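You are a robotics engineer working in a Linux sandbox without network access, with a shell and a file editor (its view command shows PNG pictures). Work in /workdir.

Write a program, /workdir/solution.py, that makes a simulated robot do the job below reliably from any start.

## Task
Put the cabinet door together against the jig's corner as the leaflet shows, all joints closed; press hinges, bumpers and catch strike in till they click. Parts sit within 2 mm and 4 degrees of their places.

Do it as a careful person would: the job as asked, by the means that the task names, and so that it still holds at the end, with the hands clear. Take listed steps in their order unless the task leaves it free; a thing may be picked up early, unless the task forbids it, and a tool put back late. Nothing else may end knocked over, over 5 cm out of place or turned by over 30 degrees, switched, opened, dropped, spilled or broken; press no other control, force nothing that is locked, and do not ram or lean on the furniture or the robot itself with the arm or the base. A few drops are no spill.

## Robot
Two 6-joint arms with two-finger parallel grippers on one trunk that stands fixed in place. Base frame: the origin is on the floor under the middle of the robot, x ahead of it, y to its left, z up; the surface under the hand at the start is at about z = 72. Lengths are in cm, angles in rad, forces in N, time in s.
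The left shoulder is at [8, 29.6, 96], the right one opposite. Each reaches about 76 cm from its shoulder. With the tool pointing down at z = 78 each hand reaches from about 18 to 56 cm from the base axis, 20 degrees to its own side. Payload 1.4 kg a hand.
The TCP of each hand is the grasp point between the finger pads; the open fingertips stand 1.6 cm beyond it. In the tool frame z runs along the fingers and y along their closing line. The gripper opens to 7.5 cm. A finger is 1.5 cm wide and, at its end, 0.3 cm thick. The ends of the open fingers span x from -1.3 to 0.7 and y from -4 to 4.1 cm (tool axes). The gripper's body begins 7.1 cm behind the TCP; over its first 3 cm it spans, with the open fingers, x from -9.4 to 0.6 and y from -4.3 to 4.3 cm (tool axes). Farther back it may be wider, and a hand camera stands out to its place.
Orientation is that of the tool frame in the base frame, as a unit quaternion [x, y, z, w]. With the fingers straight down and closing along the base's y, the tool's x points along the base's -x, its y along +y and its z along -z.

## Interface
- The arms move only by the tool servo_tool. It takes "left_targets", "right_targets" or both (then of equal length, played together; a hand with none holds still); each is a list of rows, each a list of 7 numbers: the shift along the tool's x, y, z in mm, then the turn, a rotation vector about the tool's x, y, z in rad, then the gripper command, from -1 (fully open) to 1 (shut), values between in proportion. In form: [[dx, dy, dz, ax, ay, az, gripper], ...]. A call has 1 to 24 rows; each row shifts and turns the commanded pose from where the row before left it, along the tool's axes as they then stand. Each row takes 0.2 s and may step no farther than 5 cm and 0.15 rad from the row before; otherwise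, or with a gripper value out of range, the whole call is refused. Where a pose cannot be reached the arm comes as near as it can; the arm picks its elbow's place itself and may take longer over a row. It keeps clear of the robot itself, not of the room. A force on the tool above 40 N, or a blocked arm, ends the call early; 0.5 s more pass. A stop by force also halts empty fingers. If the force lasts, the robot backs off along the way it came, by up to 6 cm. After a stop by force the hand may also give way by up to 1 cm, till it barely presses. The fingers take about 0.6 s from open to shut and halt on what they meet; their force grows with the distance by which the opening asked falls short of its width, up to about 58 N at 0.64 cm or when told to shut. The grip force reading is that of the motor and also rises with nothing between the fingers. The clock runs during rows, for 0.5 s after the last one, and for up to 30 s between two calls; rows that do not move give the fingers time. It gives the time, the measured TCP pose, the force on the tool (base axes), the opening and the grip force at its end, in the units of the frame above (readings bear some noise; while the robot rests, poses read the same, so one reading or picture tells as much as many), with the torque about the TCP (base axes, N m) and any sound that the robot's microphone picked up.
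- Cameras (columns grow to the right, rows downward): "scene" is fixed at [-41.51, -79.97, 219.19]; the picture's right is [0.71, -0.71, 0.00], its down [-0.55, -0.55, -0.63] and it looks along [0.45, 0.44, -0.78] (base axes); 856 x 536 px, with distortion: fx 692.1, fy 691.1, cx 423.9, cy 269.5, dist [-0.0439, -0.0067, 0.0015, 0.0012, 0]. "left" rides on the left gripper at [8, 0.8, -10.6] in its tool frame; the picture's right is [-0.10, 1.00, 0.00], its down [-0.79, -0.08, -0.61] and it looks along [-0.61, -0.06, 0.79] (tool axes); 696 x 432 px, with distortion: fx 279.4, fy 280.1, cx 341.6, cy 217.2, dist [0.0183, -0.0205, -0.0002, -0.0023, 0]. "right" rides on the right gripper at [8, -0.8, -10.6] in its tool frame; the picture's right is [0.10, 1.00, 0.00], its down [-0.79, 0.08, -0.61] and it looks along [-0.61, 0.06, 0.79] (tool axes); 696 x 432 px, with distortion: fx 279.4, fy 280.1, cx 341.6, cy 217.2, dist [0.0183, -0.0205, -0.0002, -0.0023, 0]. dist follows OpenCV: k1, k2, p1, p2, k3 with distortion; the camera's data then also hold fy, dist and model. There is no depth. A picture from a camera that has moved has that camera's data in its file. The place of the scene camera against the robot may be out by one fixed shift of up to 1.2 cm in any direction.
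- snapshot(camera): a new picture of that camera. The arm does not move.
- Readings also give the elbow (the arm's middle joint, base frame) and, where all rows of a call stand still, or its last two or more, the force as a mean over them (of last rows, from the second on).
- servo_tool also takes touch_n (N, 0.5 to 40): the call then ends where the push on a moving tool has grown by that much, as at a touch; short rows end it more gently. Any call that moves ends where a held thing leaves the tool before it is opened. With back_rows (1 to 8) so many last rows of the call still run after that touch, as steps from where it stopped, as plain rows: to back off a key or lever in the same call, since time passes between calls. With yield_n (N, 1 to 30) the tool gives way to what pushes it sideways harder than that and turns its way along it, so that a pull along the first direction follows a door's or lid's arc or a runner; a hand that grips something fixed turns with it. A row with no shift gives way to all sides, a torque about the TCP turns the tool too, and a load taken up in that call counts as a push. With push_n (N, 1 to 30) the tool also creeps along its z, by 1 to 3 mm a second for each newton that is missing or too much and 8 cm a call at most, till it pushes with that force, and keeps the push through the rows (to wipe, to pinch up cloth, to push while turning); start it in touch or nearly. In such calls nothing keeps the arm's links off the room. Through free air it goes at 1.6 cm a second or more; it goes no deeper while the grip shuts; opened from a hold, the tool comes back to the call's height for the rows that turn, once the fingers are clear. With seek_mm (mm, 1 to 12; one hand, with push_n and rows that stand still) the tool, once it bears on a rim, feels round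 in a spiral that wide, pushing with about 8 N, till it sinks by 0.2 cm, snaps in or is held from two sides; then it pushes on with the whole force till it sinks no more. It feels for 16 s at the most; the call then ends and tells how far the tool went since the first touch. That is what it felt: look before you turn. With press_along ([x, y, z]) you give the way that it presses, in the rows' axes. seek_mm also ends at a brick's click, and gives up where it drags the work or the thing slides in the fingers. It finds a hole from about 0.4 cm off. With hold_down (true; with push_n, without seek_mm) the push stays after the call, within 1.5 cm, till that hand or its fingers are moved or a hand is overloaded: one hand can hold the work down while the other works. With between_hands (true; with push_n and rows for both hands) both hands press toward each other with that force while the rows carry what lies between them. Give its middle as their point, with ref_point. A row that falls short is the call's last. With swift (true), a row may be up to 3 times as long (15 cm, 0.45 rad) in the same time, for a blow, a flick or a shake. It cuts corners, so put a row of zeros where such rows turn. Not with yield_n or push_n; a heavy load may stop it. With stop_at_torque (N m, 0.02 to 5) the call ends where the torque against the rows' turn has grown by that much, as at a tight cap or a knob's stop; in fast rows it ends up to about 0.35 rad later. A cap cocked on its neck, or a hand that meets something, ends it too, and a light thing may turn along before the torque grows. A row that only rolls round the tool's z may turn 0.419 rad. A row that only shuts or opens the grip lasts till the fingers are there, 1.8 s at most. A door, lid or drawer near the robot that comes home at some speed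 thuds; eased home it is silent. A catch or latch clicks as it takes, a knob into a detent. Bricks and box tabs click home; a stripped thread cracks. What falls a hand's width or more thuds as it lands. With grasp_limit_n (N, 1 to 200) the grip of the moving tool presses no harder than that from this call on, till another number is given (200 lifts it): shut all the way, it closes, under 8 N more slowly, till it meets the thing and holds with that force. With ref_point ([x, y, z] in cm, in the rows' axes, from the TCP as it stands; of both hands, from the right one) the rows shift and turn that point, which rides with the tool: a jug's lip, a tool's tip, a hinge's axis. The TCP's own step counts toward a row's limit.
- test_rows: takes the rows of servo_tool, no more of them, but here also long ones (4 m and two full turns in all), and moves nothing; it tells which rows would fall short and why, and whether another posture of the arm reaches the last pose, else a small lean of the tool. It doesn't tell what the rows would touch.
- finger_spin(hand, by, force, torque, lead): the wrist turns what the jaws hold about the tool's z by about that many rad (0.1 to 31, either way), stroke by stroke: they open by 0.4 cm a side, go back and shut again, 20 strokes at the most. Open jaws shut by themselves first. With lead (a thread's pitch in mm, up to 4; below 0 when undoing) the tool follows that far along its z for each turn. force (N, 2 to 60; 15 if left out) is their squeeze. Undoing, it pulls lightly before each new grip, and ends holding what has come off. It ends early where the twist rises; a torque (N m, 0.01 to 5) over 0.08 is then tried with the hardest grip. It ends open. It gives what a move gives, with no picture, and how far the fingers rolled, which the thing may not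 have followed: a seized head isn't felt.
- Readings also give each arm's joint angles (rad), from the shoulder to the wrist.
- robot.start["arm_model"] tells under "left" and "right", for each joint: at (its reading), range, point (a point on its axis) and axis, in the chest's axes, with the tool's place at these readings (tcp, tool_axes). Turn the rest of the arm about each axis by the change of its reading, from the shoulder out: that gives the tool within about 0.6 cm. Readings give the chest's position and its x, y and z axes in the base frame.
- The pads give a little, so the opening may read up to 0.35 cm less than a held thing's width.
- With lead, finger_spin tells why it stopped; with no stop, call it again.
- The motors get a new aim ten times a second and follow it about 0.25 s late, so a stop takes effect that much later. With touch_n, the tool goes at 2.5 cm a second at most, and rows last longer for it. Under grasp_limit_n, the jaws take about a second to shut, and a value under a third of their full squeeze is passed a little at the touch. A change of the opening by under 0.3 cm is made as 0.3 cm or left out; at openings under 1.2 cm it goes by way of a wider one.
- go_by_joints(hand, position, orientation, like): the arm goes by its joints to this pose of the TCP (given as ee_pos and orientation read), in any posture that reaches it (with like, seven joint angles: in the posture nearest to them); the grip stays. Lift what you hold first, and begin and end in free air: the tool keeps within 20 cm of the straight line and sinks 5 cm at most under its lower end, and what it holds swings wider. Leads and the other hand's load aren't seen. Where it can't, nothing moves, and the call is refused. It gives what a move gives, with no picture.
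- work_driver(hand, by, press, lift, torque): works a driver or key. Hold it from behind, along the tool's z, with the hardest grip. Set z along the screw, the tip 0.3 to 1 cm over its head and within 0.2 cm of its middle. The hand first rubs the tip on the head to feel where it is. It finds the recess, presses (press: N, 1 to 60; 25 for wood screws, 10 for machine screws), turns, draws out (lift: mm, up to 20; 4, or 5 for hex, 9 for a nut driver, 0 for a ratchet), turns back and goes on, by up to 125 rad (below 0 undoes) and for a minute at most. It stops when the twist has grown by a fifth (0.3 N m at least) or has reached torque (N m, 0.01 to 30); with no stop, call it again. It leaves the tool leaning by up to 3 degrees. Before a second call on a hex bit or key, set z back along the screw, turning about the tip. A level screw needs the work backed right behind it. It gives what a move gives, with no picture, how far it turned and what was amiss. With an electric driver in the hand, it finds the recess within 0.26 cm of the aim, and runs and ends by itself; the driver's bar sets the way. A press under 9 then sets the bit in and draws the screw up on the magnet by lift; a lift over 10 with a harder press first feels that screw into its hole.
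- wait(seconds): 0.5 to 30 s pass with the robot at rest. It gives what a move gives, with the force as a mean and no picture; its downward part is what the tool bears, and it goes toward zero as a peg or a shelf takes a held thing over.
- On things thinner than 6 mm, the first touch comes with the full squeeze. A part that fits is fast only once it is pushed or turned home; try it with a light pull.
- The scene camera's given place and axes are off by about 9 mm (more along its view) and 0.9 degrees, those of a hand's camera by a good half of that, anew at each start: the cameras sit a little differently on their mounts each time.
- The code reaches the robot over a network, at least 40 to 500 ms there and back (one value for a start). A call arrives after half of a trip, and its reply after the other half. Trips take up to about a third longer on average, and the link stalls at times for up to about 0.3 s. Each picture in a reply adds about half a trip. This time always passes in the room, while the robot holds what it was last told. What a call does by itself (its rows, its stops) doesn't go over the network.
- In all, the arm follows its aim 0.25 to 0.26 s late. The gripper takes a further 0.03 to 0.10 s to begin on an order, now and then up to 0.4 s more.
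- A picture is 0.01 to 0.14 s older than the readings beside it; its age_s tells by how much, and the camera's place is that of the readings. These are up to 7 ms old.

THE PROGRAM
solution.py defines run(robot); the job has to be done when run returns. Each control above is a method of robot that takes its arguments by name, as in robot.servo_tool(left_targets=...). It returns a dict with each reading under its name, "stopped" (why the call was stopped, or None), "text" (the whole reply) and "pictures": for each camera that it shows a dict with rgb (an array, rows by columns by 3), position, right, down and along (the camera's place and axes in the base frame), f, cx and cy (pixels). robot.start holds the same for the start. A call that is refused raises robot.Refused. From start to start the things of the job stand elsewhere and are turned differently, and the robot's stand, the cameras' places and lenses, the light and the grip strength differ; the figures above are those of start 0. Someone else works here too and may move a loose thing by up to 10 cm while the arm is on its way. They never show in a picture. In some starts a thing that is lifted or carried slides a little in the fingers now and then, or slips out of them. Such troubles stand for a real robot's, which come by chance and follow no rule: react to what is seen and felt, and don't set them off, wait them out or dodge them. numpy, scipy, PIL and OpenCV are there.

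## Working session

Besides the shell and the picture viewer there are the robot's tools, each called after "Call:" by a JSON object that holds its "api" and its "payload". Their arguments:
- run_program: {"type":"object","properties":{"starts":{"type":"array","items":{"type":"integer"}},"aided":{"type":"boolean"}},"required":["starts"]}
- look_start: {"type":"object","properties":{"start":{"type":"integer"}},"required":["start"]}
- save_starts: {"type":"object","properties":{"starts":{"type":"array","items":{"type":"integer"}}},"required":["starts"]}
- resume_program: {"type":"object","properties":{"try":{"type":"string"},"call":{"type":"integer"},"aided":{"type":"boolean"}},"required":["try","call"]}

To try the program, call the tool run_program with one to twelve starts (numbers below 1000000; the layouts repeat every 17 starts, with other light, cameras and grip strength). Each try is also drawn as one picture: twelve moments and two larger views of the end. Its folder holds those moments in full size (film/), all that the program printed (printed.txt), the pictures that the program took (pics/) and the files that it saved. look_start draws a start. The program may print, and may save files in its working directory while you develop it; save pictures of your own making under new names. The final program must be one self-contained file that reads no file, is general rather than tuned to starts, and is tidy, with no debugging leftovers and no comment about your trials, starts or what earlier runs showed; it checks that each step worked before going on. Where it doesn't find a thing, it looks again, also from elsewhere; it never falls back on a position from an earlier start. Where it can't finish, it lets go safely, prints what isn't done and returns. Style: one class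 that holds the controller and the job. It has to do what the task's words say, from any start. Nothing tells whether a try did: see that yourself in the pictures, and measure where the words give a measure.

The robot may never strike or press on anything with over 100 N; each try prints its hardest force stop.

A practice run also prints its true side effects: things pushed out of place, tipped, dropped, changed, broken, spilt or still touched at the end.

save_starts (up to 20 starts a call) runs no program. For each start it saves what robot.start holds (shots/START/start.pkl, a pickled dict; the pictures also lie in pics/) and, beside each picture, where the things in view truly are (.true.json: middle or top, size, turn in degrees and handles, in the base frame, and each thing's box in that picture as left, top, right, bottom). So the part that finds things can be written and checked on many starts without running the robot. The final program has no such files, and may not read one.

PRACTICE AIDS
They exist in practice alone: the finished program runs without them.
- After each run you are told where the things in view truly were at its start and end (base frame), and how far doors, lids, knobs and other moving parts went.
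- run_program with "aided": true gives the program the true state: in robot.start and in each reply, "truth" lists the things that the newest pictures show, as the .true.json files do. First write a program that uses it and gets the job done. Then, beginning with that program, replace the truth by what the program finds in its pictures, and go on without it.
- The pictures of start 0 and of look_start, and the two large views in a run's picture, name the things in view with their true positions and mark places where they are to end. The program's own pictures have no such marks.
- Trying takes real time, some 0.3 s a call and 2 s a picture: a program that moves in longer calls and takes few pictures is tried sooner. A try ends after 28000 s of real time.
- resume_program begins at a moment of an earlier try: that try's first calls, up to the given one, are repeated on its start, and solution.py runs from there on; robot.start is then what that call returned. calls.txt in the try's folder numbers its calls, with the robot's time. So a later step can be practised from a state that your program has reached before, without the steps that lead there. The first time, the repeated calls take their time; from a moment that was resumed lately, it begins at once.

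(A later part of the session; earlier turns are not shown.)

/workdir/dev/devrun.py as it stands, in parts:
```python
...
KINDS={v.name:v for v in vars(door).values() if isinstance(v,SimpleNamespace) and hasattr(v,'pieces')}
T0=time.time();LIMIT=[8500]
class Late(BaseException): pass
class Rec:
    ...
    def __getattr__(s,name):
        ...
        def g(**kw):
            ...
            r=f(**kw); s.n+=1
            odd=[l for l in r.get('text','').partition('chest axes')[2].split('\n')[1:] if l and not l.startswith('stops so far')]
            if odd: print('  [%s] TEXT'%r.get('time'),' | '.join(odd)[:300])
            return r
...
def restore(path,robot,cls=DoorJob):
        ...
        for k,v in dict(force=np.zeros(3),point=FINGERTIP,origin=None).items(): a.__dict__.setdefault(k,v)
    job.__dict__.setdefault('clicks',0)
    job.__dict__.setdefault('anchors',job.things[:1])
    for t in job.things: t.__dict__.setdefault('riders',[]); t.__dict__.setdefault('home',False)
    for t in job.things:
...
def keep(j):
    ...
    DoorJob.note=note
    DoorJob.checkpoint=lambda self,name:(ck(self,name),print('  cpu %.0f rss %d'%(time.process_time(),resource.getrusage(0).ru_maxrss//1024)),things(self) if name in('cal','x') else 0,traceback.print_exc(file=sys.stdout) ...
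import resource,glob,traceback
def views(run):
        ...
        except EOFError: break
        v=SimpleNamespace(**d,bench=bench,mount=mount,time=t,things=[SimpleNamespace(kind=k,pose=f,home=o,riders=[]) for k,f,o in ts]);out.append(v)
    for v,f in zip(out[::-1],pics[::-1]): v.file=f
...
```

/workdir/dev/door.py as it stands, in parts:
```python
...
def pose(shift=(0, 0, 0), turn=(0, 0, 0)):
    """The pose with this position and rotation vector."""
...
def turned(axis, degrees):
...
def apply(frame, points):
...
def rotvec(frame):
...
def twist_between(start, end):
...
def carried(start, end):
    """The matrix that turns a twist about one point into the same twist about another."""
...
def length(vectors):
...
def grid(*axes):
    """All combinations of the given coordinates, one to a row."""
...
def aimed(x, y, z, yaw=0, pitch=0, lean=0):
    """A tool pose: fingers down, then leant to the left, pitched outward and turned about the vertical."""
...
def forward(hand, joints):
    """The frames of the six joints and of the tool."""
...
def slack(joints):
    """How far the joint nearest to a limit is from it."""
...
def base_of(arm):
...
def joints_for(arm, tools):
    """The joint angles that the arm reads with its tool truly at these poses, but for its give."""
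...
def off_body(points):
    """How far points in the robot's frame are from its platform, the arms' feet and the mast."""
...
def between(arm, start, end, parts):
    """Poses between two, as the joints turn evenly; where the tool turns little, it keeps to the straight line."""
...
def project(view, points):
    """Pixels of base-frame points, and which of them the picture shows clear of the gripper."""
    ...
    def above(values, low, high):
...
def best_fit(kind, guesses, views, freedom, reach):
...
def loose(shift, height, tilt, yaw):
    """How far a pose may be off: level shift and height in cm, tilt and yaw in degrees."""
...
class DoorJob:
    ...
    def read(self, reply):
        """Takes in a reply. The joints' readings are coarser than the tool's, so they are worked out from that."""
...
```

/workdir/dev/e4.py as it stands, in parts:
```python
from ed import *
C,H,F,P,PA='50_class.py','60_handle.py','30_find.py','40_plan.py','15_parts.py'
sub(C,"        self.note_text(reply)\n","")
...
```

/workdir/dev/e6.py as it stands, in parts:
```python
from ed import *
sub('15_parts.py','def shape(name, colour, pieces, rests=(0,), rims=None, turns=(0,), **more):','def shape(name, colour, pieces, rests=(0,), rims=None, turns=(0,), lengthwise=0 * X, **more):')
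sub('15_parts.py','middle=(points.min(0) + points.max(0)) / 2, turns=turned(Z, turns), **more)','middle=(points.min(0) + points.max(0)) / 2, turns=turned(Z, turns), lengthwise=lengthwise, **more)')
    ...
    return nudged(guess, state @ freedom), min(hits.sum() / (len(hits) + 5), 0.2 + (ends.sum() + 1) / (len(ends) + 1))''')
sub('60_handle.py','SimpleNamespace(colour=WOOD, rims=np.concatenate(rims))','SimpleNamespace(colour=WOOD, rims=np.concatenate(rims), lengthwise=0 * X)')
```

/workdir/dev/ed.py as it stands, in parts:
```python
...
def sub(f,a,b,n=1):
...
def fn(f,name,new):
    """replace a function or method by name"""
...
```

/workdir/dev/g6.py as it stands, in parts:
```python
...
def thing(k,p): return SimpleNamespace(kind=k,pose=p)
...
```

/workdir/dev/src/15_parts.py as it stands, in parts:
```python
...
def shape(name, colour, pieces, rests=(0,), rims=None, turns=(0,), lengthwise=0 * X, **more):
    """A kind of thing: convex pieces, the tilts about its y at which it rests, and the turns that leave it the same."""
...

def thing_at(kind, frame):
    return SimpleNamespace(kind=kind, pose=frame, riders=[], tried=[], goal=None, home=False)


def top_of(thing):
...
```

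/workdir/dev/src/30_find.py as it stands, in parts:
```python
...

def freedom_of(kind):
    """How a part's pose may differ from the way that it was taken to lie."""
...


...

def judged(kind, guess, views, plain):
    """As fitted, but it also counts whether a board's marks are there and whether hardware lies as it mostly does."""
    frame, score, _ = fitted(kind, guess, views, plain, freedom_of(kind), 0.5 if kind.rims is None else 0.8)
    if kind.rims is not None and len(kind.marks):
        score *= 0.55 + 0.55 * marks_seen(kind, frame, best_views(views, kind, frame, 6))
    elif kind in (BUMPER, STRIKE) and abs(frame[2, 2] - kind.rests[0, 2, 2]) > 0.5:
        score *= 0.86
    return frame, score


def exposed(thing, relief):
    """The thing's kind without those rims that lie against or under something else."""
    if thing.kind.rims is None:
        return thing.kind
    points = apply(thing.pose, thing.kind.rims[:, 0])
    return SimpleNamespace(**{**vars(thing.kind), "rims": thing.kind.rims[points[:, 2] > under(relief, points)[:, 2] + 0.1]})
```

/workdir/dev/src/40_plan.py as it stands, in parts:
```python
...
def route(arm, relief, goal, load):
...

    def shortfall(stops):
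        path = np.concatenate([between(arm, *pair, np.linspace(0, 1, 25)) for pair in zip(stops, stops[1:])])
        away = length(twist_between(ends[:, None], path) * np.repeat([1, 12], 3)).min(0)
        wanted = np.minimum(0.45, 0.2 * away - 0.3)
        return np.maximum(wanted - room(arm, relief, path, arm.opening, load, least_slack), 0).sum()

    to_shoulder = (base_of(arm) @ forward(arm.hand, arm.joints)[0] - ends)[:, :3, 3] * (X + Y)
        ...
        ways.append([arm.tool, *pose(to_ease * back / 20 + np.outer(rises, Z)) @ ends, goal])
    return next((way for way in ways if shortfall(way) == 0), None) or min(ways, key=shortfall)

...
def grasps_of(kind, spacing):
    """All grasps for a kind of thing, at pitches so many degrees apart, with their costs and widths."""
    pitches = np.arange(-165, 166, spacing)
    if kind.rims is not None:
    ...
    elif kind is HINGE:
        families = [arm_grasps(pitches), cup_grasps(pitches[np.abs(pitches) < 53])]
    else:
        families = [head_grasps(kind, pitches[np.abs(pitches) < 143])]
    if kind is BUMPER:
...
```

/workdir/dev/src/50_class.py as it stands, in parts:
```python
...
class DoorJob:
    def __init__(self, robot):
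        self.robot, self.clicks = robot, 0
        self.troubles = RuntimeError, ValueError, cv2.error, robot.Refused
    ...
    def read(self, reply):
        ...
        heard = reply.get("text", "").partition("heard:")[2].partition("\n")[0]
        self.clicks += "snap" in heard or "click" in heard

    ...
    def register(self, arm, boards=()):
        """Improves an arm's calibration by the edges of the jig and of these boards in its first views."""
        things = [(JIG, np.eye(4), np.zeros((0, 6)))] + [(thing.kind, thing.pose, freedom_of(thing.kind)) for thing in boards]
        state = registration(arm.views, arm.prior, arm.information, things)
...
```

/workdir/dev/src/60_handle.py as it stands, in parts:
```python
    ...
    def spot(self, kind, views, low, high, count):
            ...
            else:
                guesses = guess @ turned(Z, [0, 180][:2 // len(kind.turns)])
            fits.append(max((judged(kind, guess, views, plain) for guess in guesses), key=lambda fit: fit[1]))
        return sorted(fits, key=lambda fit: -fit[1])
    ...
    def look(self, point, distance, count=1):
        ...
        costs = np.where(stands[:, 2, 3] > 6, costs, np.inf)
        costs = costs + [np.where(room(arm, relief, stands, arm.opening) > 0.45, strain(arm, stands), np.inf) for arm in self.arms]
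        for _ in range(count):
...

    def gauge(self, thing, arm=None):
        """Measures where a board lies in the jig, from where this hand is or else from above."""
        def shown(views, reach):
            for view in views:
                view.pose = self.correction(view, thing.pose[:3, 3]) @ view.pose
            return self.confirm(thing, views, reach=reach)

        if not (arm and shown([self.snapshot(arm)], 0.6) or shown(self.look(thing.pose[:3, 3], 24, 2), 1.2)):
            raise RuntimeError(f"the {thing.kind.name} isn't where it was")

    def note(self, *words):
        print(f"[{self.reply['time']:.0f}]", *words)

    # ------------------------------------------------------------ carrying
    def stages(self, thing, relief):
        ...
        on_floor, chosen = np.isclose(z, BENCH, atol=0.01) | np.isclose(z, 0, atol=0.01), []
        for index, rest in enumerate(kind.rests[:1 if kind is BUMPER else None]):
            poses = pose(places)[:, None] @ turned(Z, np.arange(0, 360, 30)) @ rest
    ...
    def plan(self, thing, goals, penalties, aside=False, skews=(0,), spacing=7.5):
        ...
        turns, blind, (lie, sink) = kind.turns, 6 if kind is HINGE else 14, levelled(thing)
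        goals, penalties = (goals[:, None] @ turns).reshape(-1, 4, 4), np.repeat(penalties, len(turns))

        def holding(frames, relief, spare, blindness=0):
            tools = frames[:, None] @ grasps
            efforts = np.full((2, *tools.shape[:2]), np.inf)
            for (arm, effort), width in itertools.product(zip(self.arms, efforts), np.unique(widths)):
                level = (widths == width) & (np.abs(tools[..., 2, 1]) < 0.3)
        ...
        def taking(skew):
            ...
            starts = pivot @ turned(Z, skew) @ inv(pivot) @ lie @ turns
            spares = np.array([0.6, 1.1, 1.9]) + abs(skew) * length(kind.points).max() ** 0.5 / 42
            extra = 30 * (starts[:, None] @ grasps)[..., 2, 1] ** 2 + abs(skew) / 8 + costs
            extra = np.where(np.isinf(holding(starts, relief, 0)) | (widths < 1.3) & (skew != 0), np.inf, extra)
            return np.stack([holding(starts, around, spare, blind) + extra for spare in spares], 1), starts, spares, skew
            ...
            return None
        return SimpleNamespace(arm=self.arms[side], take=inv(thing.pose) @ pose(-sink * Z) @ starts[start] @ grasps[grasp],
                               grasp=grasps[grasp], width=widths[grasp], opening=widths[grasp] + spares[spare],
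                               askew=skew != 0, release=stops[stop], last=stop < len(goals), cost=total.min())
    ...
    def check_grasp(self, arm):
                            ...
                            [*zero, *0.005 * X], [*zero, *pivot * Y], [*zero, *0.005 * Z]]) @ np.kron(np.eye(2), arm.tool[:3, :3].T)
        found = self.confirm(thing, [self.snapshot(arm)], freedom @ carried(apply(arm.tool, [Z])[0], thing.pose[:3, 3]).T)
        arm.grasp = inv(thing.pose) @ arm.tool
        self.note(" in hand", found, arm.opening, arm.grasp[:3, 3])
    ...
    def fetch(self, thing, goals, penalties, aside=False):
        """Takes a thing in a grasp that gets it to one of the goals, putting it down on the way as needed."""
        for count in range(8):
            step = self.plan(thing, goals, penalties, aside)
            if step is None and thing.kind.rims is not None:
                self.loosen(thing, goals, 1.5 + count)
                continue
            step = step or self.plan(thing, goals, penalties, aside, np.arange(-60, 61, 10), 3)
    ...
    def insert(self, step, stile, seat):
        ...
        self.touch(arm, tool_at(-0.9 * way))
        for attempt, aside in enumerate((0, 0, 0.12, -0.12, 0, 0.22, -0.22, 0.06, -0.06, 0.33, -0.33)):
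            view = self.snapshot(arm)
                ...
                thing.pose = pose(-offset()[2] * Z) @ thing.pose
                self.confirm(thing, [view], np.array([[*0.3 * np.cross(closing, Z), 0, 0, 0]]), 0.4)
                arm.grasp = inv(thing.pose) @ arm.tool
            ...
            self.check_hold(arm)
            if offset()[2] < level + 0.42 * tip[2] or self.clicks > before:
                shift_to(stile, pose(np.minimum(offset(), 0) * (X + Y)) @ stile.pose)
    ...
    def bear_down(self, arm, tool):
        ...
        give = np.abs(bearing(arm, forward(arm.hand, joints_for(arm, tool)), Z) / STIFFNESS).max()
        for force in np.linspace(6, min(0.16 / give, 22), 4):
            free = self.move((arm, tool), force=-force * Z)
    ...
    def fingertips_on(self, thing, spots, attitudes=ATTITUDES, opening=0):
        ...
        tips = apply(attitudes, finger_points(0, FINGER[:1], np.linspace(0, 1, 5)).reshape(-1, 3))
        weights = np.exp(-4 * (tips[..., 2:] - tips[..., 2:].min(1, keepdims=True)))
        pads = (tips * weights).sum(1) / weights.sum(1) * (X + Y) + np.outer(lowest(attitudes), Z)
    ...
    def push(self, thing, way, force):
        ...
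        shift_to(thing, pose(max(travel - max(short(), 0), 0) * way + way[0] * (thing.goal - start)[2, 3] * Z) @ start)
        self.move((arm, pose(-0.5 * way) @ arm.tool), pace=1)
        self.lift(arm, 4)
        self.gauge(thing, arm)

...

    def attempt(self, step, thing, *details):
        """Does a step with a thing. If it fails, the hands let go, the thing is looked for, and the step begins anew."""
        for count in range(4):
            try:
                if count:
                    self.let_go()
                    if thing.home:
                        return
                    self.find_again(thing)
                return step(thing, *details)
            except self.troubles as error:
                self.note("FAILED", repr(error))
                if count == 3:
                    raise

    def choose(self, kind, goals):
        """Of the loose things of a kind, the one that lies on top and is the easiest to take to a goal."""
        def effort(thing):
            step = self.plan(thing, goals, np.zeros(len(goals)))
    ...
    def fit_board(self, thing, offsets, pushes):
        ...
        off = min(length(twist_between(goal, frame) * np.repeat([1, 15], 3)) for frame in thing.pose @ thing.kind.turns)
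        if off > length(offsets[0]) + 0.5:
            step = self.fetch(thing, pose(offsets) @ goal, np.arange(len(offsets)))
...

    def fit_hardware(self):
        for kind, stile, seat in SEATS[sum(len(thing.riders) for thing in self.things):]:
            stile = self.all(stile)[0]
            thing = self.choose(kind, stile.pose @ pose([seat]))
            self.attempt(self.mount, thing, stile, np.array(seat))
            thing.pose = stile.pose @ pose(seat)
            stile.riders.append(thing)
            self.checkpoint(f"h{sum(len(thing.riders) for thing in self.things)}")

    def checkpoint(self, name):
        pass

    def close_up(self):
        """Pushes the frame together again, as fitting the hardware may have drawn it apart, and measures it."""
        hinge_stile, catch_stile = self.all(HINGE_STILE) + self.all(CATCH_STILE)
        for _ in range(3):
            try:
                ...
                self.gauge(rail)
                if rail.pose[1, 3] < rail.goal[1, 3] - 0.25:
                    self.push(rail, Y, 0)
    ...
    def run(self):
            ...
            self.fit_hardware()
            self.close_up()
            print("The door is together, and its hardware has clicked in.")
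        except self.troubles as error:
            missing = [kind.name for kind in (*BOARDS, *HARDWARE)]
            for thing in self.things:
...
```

```bash
cd /workdir/dev; cp -r src src_bak9; cat > e41.py <<'EOF'
from ed import *
# ---- finding
fn('30_find.py','freedom_of','''
def freedom_of(kind, frame):
    """How a part's pose may differ from the way that it was taken to lie."""
    if kind.rims is None:
        return loose(0.6, 0.3, 5, 10) if kind is HINGE else loose(0.5, 0.1, 0, 15)
    return loose(0.6, 0.4, 8, 3) if kind is PLANK or tilted(frame) else loose(0.6, 0, 0, 4)
''')
sub('30_find.py','''def freedom_of(''','''def tilted(frame):
    return frame[2, 2] < np.cos(0.04)


def resting(kind, frame, ground):
    """The pose in which a level board, let down from above this pose, comes to lie on what a height map shows."""
    spots = grid(*(np.linspace(0.2 - half, half - 0.2, int(5 * half)) for half in kind.half[:2]), [1])
    slope_x, slope_y, level = optimize.linprog(Z, -spots, -under(ground, apply(frame, spots)), bounds=(None, None)).x
    return pose((level + kind.half[2] - frame[2, 3]) * Z) @ frame @ pose(turn=np.arctan([slope_y, -slope_x, 0]))


def freedom_of(''')
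fn('30_find.py','judged','''
def judged(kind, guess, views, plain):
    """As fitted, but it also counts whether a board's marks are there and whether hardware lies as it mostly does."""
    frame, score, _ = fitted(kind, guess, views, plain, freedom_of(kind, guess), 0.5 if kind.rims is None else 0.8)
    if kind.rims is not None and len(kind.marks):
        score *= 0.55 + 0.55 * marks_seen(kind, frame, best_views(views, kind, frame, 6))
    elif kind in (BUMPER, STRIKE) and abs(frame[2, 2] - kind.rests[0, 2, 2]) > 0.5:
        score *= 0.86
    return frame, score * (1.15 if kind is BUMPER else 1)
''')
fn('30_find.py','exposed','''
def exposed(thing, relief):
    """The thing's kind without those rims that lie against or under something else, and those pieces that are in a hole."""
    kind = SimpleNamespace(**vars(thing.kind))
    if kind.rims is not None:
        points = apply(thing.pose, kind.rims[:, 0])
        kind.rims = kind.rims[points[:, 2] > under(relief, points)[:, 2] + 0.1]
    elif thing.sunk:
        kind.pieces = [piece for piece in kind.pieces if piece[:, 2].max() > 0]
    return kind
''')
sub('15_parts.py','riders=[], tried=[], goal=None, home=False)','riders=[], tried=[], goal=None, sunk=False, home=False)')
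sub('50_class.py','freedom_of(thing.kind))','freedom_of(thing.kind, thing.pose))')
sub('50_class.py','self.robot, self.clicks = robot, 0','self.robot, self.clicks, self.step = robot, 0, None')
sub('50_class.py','''self.clicks += "snap" in heard or "click" in heard''','''self.clicks += ("snap" in heard or "click" in heard) - ("pop" in heard)''')
# ---- room
fn('40_plan.py','room','''
def room(arm, relief, tools, opening, load=None, least_slack=0.04, in_flight=False):
    """The room round the gripper at these poses, by its tightest point; below zero if the arm cannot get there.

    A hand in flight strays from its path, so its fingers and its load then want as much room as the rest of it.
    """
    points, wants = gripper_points(opening)
    if in_flight:
        points, wants = points if load is None else np.concatenate([points, load]), 4
    flat, points = tools.reshape(-1, 4, 4).astype(np.float32), points.astype(np.float32)
    result, reached = np.full(len(flat), -1.0), np.flatnonzero(flat[:, 2, 2] < 0.5)
    reached = reached[(gaps(relief, apply(flat[reached], points[::23])) > -2).all(1)]
    joints = joints_for(arm, flat[reached])
    reached, joints = reached[slack(joints) > least_slack], joints[slack(joints) > least_slack]
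    for first in range(0, len(reached), 500):
        batch = slice(first, first + 500)
        frames, spots = forward(arm.hand, joints[batch]), apply(flat[reached[batch]], points) - np.float32(0.5 * in_flight * Z)
        body = off_body(apply(frames[:, -1], points[::2])).min(1)
        forearm = gaps(relief, (base_of(arm) @ frames[:, 3])[:, None, :3, 3] + 4 * np.r_[np.eye(3), -np.eye(3)]).min(1)
        result[reached[batch]] = np.min([(gaps(relief, spots) / wants).min(1), body / 2, forearm / 4], 0)
    return np.maximum(result, -1).reshape(tools.shape[:-2])
''')
sub('40_plan.py','''    def shortfall(stops):
        path = np.concatenate([between(arm, *pair, np.linspace(0, 1, 25)) for pair in zip(stops, stops[1:])])
        away = length(twist_between(ends[:, None], path) * np.repeat([1, 12], 3)).min(0)
        wanted = np.minimum(0.45, 0.2 * away - 0.3)
        return np.maximum(wanted - room(arm, relief, path, arm.opening, load, least_slack), 0).sum()
''','''    def distance(start, end):
        return length(twist_between(start, end) * np.repeat([1, 12], 3))

    def shortfall(stops):
        path = np.concatenate([between(arm, *leg, np.linspace(0, 1, int(distance(*leg)) + 2)) for leg in zip(stops, stops[1:])])
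        wanted = np.minimum(0.45, 0.2 * distance(ends[:, None], path).min(0) - 0.3)
        return (np.maximum(wanted - room(arm, relief, path, arm.opening, load, least_slack, in_flight=True), 0) ** 2).sum()
''')
sub('40_plan.py','''    return next((way for way in ways if shortfall(way) == 0), None) or min(ways, key=shortfall)''','''    costs = list(itertools.takewhile(bool, map(shortfall, ways)))
    return ways[len(costs) if len(costs) < len(ways) else np.argmin(costs + np.linspace(0, 0.01, len(ways)))]''')
sub('40_plan.py','pitches = np.arange(-165, 166, spacing)','pitches = np.arange(-180, 180, spacing)')
sub('40_plan.py','[arm_grasps(pitches), ','[arm_grasps(pitches[np.abs(pitches) < 166]), ')
sub('40_plan.py','[head_grasps(kind, pitches[np.abs(pitches) < 143])]','[head_grasps(kind, pitches)]')
H='60_handle.py'
sub(H,'''                guesses = guess @ turned(Z, [0, 180][:2 // len(kind.turns)])
''','''                guesses = list(guess @ turned(Z, [0, 180][:2 // len(kind.turns)]))
                if self.step:  # once boards have been carried, one may have fallen onto something
                    guesses += [resting(kind, guess, self.heights(self.things)) for guess in guesses]
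''')
sub(H,'room(arm, relief, stands, arm.opening) > 0.45, strain(arm, stands), np.inf) for arm in self.arms]','room(arm, relief, stands, arm.opening, in_flight=True) > 0.45, strain(arm, stands), np.inf)\n                         for arm in self.arms]')
fn(H,'refit','''
    def refit(self, thing, views, freedom, reach=0.6, least=None):
        """The pose near a thing's own that new pictures show it at, or None if they don't show it with this least score."""
        kind = exposed(thing, self.relief(thing))
        if kind.rims is not None:
            hardware = [piece for other in self.things if other.kind.rims is None for piece in placed(other.kind, other.pose)]
            views = [masked(view, hardware) for view in views]
        plain = self.plain(kind, views, thing)
        frame, score, share = fitted(kind, thing.pose, views, plain, freedom, reach)
        if kind.rims is not None and score < 0.6:
            # The board may have slid along itself or, as two views can tell, have come to lie on something.
            slid = frame @ pose(np.outer([-1.8, -0.9, 0, 0.9, 1.8], kind.lengthwise))
            other, better = best_fit(kind, slid, views, np.r_[freedom, (len(views) > 1) * loose(0, 0.5, 5, 0)], reach)
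            self.note("  slid %.2f>%.2f" % (score, better), twist_between(frame, other))
            if better > score + 0.15:
                frame, score = other, better
        elif max(project(view, apply(frame, kind.points))[1].mean() for view in plain) < 0.4:
            score = max(score, share - 0.17)
        self.note("  fit", thing.kind.name, round(score, 2), round(share, 2), twist_between(thing.pose, frame), frame[:3, 3])
        return frame if score > (least or (0.28 if kind.rims is None else 0.48)) else None
''')
fn(H,'confirm','''
    def confirm(self, thing, views, freedom=None, **options):
        """Updates a thing's pose from new pictures; true if it is there."""
        if freedom is None:
            freedom = loose(0.6, 0, 0, 4 if thing.kind.rims is not None else 10 * (abs(thing.pose[2, 2]) < 0.9 or thing.kind is HINGE))
        frame = self.refit(thing, views, freedom, **options)
        if frame is not None:
            shift_to(thing, frame)
        return frame is not None
''')
fn(H,'gauge','''
    def gauge(self, thing, arm=None):
        """Measures where a board lies in the jig, from where this hand is or else from above."""
        def shown(views, reach, least):
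            for view in views:
                view.pose = self.correction(view, thing.pose[:3, 3]) @ view.pose
            return self.confirm(thing, views, reach=reach, least=least)

        if not (arm and shown([self.snapshot(arm)], 0.6, 0.58) or shown(self.look(thing.pose[:3, 3], 24, 2), 1.2, 0.42)):
            raise RuntimeError(f"the {thing.kind.name} isn't where it was")
        if tilted(thing.pose):
            raise RuntimeError(f"the {thing.kind.name} doesn't lie flat")
''')
sub(H,'kind.rests[:1 if kind is BUMPER else None]','kind.rests[:2 if kind is BUMPER else None]')
sub(H,'np.array([0.6, 1.1, 1.9]) + abs(skew)','np.array([0.6, 1.1, 1.9, 2.8]) + abs(skew)')
sub(H,'''        goals, penalties = (goals[:, None] @ turns).reshape(-1, 4, 4), np.repeat(penalties, len(turns))
''','''        goals, penalties = (goals[:, None] @ turns).reshape(-1, 4, 4), np.repeat(penalties, len(turns))
        failures = np.zeros((2, 1, len(grasps)))
        for step in thing.tried:
            unlike = length(twist_between(step.grasp, grasps) * np.repeat([0.7, 3], 3))
            failures[int(step.arm is self.right)] += 3 * np.exp(-unlike ** 2)
''')
sub(H,'''+ abs(skew) / 8 + costs
''','''+ abs(skew) / 8 + costs + failures
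''')
fn(H,'pick','''
    def sight(self, thing, step):
        """Brings the hand over a thing and measures it; returns the last view, or None if the thing isn't there.

        A board is seen from higher up first, to have its ends in view.
        """
        arm, kind, tool = step.arm, thing.kind, thing.pose @ step.take
        height = max(5 + 2.5 * min(tool[2, 0], 0), top_of(thing) + 1 - tool[2, 3] - lowest(tool))
        for higher in [0] if kind.rims is None else [8, 0]:
            self.travel(arm, self.hover(arm, tool, height + higher))
            view = self.snapshot(arm)
            if not self.confirm(thing, [view], loose(0.6, 0.1, 2, 10) if kind is HINGE else None):
                return None
        return view

    def pick(self, thing, step):
        """Takes a thing as planned; false if it lies too far from where the plan had it."""
        arm, before, kind, self.step = step.arm, thing.pose, thing.kind, step
        self.set_fingers(step.opening, arm)
        for looked in (False, True):
            view = self.sight(thing, step)
            if not view and not looked:
                self.find_again(thing)
            if length(twist_between(before, thing.pose) * [1, 1, 0, 2.5, 2.5, 2.5]) > 0.7:
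                return False
            if view:
                break
        tool, heights = thing.pose @ step.take, apply(thing.pose, kind.points)[:, 2]
        tips = tool[2, 3] + lowest(tool)
        height = min(heights.max() - tips, 1.5) + 0.4
        if kind is BUMPER and tips < heights.min() + 0.6:
            self.descend(arm, tool, height)
            thing.pose = pose(self.touch(arm, pose((heights.min() - tips) * Z) @ tool) * Z) @ thing.pose
            self.note(" ground", thing.pose[2, 3] - before[2, 3])
            self.confirm(thing, [self.snapshot(arm), *[view] * bool(view)], loose(0.4, 0.05, 0, 10 * (abs(thing.pose[2, 2]) < 0.9)))
            tool, height = thing.pose @ step.take, 0.6
        self.descend(arm, tool, height)
        trim = arm.trim
        if self.settle(arm, tool, 0.15) > (0.7 if tips < heights.min() + 0.7 else 0.5):
            raise RuntimeError(f"the fingers don't get round the {kind.name}")
        if arm.tool[2, 3] > tool[2, 3] + 0.2 and tips < heights.min() + 0.7:  # the fingertips stand on the ground
            tool, arm.trim = pose((arm.tool[2, 3] - tool[2, 3] - 0.1) * Z) @ tool, trim
            self.note(" stands", tool[2, 3] + lowest(tool) - tips)
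            self.move((arm, pose(0.2 * Z) @ tool))
        off = inv(tool) @ arm.tool
        self.set_fingers(0, arm)
        self.note(" closed", arm.opening, twist_between(tool, arm.tool))
        excess = arm.opening + 0.1 - step.width
        if not (abs(excess) < 1 if step.askew else (-0.14 if step.width == 1.4 else -0.35) < excess < 0.35):
            self.set_fingers(step.opening, arm)
            raise RuntimeError(f"the fingers missed the {kind.name}")
        arm.held, arm.grasp, arm.origin = thing, step.grasp @ pose(off[:3, 3] * (X + Z), rotvec(off) * Y), thing.pose
        self.lift(arm, 4)
        self.check_grasp(arm)
        return True
''')
sub(H,'''        found = self.confirm(thing, [self.snapshot(arm)], freedom @ carried(apply(arm.tool, [Z])[0], thing.pose[:3, 3]).T)
''','''        freedom = freedom @ carried(apply(arm.tool, [Z])[0], thing.pose[:3, 3]).T
        found = self.confirm(thing, [self.snapshot(arm)], freedom, least=0.55 if thing.kind is HINGE else None)
''')
sub(H,'''        for count in range(8):
            step = self.plan(thing, goals, penalties, aside)
''','''        for count in range(8):
            points = apply(thing.pose, thing.kind.points)
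            thing.pose = pose(max(under(self.relief(thing), points)[:, 0].min() - points[:, 2].min(), 0) * Z) @ thing.pose
            step = self.plan(thing, goals, penalties, aside)
''')
# ---- insert
sub(H,"enumerate((0, 0, 0.12, -0.12, 0, 0.22, -0.22, 0.06, -0.06, 0.33, -0.33))","enumerate((0, 0, 0.12, -0.12, 0, 0.24, -0.24, 0.36, -0.36))")
sub(H,"np.array([[*0.3 * np.cross(closing, Z), 0, 0, 0]]), 0.4)","np.array([[*0.3 * np.cross(closing, Z), 0, 0, 0]]), reach=0.4)")
sub(H,"if offset()[2] < level + 0.42 * tip[2] or self.clicks > before:","if offset()[2] < level - (0.5 if thing.kind is HINGE else 0.24) or self.clicks > before:")
sub(H,"np.linspace(6, min(0.16 / give, 22), 4)","np.linspace(6, min(0.16 / give, 22 if arm.held else 30), 5)")
sub(H,"np.exp(-4 * (tips","np.exp(-12 * (tips")
fn(H,'press','''
    def press(self, thing, stile, shifts):
        """Presses a piece of hardware with the fingertips, at these shifts from its middle, till it clicks.

        They bear on its head, or on a hinge's plate either side of its arm.
        """
        if thing.kind is HINGE:
            top, attitudes, opening = [-0.6, 0, 0.4], aimed(0, 0, 0, *grid([0, 180], np.arange(-45, 61, 5)).T), 3.6
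        else:
            top, attitudes, opening = (thing.kind.points[:, 2].max() + 0.2) * Z, ATTITUDES, 0
        before, spot = self.clicks, apply(thing.pose, [top])
        arm, base = self.fingertips_on(thing, spot, attitudes, opening)
        self.set_fingers(3.6, arm)
        self.travel(arm, self.hover(arm, pose(spot[0]) @ base, 3))
        view = self.snapshot(arm)
        seen = self.refit(stile, [view], loose(0.6, 0.4, 0, 2), 0.8)
        error = np.eye(4) if seen is None else seen @ inv(stile.pose)
        view.pose = pose(-0.1 * Z) @ inv(error) @ view.pose
        frame = self.refit(thing, [view], loose(0.15, 0.08, 0, 0))
        if frame is None:
            raise RuntimeError(f"the {thing.kind.name} isn't in its hole")
        self.set_fingers(opening, arm)
        for tool in error @ pose(spot + shifts + 0.7 * (frame - thing.pose)[:3, 3] * (X + Y)) @ base:
            for _ in range(2):
                self.descend(arm, pose(-0.2 * Z) @ tool, 0.8)
                if length((arm.tool - tool)[:2] @ np.r_[FINGERTIP, 1]) < 0.15:
                    break
            self.bear_down(arm, pose(-0.3 * Z) @ tool)
            self.relax(arm)
            if self.clicks > before:
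                break
        self.lift(arm, min(top_of(thing) - spot[0, 2] + 4, 8))
''')
sub(H,'''        self.move((arm, pose(-0.5 * way) @ arm.tool), pace=1)
        self.lift(arm, 4)
        self.gauge(thing, arm)''','''        met = short() > -0.6
        self.move((arm, pose(-0.5 * way) @ arm.tool), pace=1)
        self.lift(arm, 4)
        self.gauge(thing, arm if met else None)''')
fn(H,'attempt','''
    def attempt(self, step, thing, *details):
        """Does a step with a thing. If it fails, the hands let go, the thing is looked for, and the step begins anew."""
        for count in range(6):
            try:
                if count:
                    self.let_go()
                    if thing.home:
                        return
                    self.find_again(thing)
                return step(thing, *details)
            except self.troubles as error:
                self.note("FAILED", repr(error))
                if self.step and self.step.thing is thing:
                    thing.tried.append(self.step)
                if count == 5:
                    raise
''')
sub(H,"return SimpleNamespace(arm=self.arms[side], take=inv(thing.pose) @ pose(-sink * Z) @ starts[start] @ grasps[grasp],\n                               grasp=grasps[grasp], ","return SimpleNamespace(thing=thing, arm=self.arms[side], grasp=grasps[grasp],\n                               take=inv(thing.pose) @ pose(-sink * Z) @ starts[start] @ grasps[grasp],\n                               ")
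sub(H,"if off > length(offsets[0]) + 0.5:","if off > length(offsets[0]) + 0.5 or tilted(thing.pose) or (thing.pose - goal)[2, 3] > offsets[0][2] + 0.45:")
sub(H,"rail.goal[1, 3] - 0.25","rail.goal[1, 3] - 0.15")
EOF
python3 e41.py; grep -n "def mount" -A22 src/60_handle.py
```

```text
721:    def mount(self, thing, stile, seat):
722-        """Puts a piece of hardware into its hole and presses it home."""
723-        before = self.clicks
724-        try:
725-            step = self.fetch(thing, pose([[0, 0, 0 if thing.kind is HINGE else 0.4]]) @ stile.pose @ pose(seat), np.zeros(1))
726-            self.insert(step, stile, seat)
727-            if thing.kind is HINGE and self.clicks == before:
728-                self.bear_down(step.arm, pose(-0.2 * Z) @ step.arm.tool)
729-            self.release(step.arm)
730-            thing.pose = stile.pose @ pose(seat)
731-            for _ in range(2):
732-                if self.clicks == before:
733-                    self.press(thing, stile)
734-        finally:
735-            thing.home = self.clicks > before
736-        if not thing.home:
737-            raise RuntimeError(f"the {thing.kind.name} doesn't click in")
738-
739-    def clear_jig(self):
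740-        for thing in self.things[2:]:
741-            if thing.kind in HARDWARE and near_jig(apply(thing.pose, thing.kind.points), 0):
742-                self.attempt(self.put_aside, thing)
743-
```

```bash
cd /workdir/dev; cat > e42.py <<'EOF'
from ed import *
H='60_handle.py'
sub('15_parts.py','sunk=False, home=False)','home=False, clicked=False)')
sub('30_find.py','elif thing.sunk:','elif thing.home:')
sub('15_parts.py','''

def thing_at(''','''# Where the fingertips bear on it, from its middle, in two rounds: a push that is off the peg's line jams it.
PRESSES = np.array([[0 * X, 0.25 * X, -0.25 * X], [0 * Y, 0.25 * Y, -0.25 * Y]])


def thing_at(''')
fn(H,'mount','''
    def mount(self, thing, stile, seat):
        """Puts a piece of hardware into its hole, unless it is there, and presses it till it clicks."""
        before = self.clicks
        try:
            if not thing.home:
                step = self.fetch(thing, pose([[0, 0, 0 if thing.kind is HINGE else 0.4]]) @ stile.pose @ pose(seat), np.zeros(1))
                self.insert(step, stile, seat)
                thing.home = True
                if thing.kind is HINGE and self.clicks == before:
                    self.bear_down(step.arm, pose(-0.2 * Z) @ step.arm.tool)
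                self.release(step.arm)
            thing.pose = stile.pose @ pose(seat)
            for shifts in PRESSES:
                if self.clicks <= before:
                    self.press(thing, stile, shifts)
        finally:
            if self.clicks > before:
                thing.home = thing.clicked = True
''')
sub(H,'''        self.travel(arm, self.hover(arm, pose(spot[0]) @ base, 3))
''','''        above = self.hover(arm, pose(spot[0]) @ base, 3)
        self.travel(arm, above)
''')
sub(H,'''        if frame is None:
            raise RuntimeError(f"the {thing.kind.name} isn't in its hole")
''','''        if frame is None:
            thing.home = self.refit(thing, self.look(spot[0], 20, 2), loose(0.4, 0.2, 0, 0), least=0.42) is not None
            if not thing.home:
                raise RuntimeError(f"the {thing.kind.name} isn't in its hole")
            frame = thing.pose
            self.travel(arm, above)
''')
fn(H,'fit_hardware','''
    def fit_hardware(self):
        """Mounts all hardware. While a click is lacking, or one piece was heard to pop out, they are pressed again."""
        fittings = []
        for kind, stile, seat in SEATS[sum(len(thing.riders) for thing in self.things):]:
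            stile = self.all(stile)[0]
            thing = self.choose(kind, stile.pose @ pose([seat]))
            fittings.append((thing, stile, np.array(seat)))
            self.attempt(self.mount, *fittings[-1])
            thing.pose = stile.pose @ pose(seat)
            stile.riders.append(thing)
            self.checkpoint(f"h{sum(len(thing.riders) for thing in self.things)}")
        for fitting in sorted(fittings, key=lambda fitting: fitting[0].clicked):
            if self.clicks < len(SEATS):
                self.attempt(self.mount, *fitting)
''')
sub(H,'''            self.close_up()
            print(''','''            self.close_up()
            if self.clicks < len(SEATS):
                raise RuntimeError("not all of the hardware was heard to click in")
            print(''')
sub(H,"if thing.home:\n                    missing","if thing.clicked if thing.kind.rims is None else thing.home:\n                    missing")
EOF
python3 e42.py; sh build.sh
python3 - <<'EOF'
s=open('/workdir/dev/devrun.py').read()
s=s.replace("odd=[l for l in r.get('text','').partition('chest axes')[2].split('\\n')[1:] if l and not l.startswith('stops so far')]",
"odd=[l for l in r.get('text','').split('\\n') if l and name!='snapshot' and not l.startswith(('stops so far','left_','right_','chest ','time'))]\n            odd=[l for l in odd if SEEN.setdefault(l[:14],[]).append(0) or len(SEEN[l[:14]])<3 or any(w in l for w in ('heard','stopped','reach','commanded','short'))]")
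s=s.replace("T0=time.time();LIMIT=[8500]","T0=time.time();LIMIT=[7500];SEEN={}")
s=s.replace("t.__dict__.setdefault('home',False)","t.__dict__.setdefault('home',False); t.__dict__.setdefault('tried',[]); t.__dict__.setdefault('clicked',False)")
s=s.replace("job.__dict__.setdefault('clicks',0)","job.__dict__.setdefault('clicks',0); job.__dict__.setdefault('step',None)")
s=s.replace("home=o,riders=[])","home=o,riders=[],tried=[])")
s=s.replace(",traceback.print_exc(file=sys.stdout) if name=='x' else 0)",")")
open('/workdir/dev/devrun.py','w').write(s)
EOF
grep -n "def synth" -A25 p2.py | head -50; grep -ah "out of reach" /workdir/runs/0*/printed.txt | head -3
```

```text
11:def synth(i,door=True):
12-    j=door7(); j.things=[t for t in j.things if t.kind.rims is not None and t.kind is not BLOCK and (door or t.kind in (JIG,LEAFLET))]
13-    for a in j.arms: a.state[24:30]=[-CORN[i][0],-CORN[i][1],-72.6,0,0,0]
14-    for n,c,y,t in LAY[i]:
15-        if n in('hinge','bumper','catch strike'): j.things.append(thing_at(*hw_pose(n,c,y,t)))
16-        elif not door:
17-            k={'plank':PLANK,'rail':RAIL,'hinge stile':HINGE_STILE,'catch stile':CATCH_STILE}[n]
18-            j.things.append(thing_at(k,pose([c[0],c[1],c[2]+.05])@turned(Z,y+(0 if k is RAIL else 90))))
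19-    return j
20-if __name__=='__main__':
21-    j=door7();things(j);print();things(synth(7))
left hand out of reach, approached as far as the arm can: row 2 (row 2: the arm can't take that pose from this posture; short by 0.0 cm and 0.0 rad)
[616] STOPPED None ["right hand out of reach, approached as far as the arm can: row 3 (row 3: the arm would meet the robot's body; short by 0.9 cm and 0.0 rad)"]
right hand out of reach, approached as far as the arm can: row 5 (row 5: joint 4 at its end (1 is at the shoulder); short by 0.0 cm and 0.0 rad)
```

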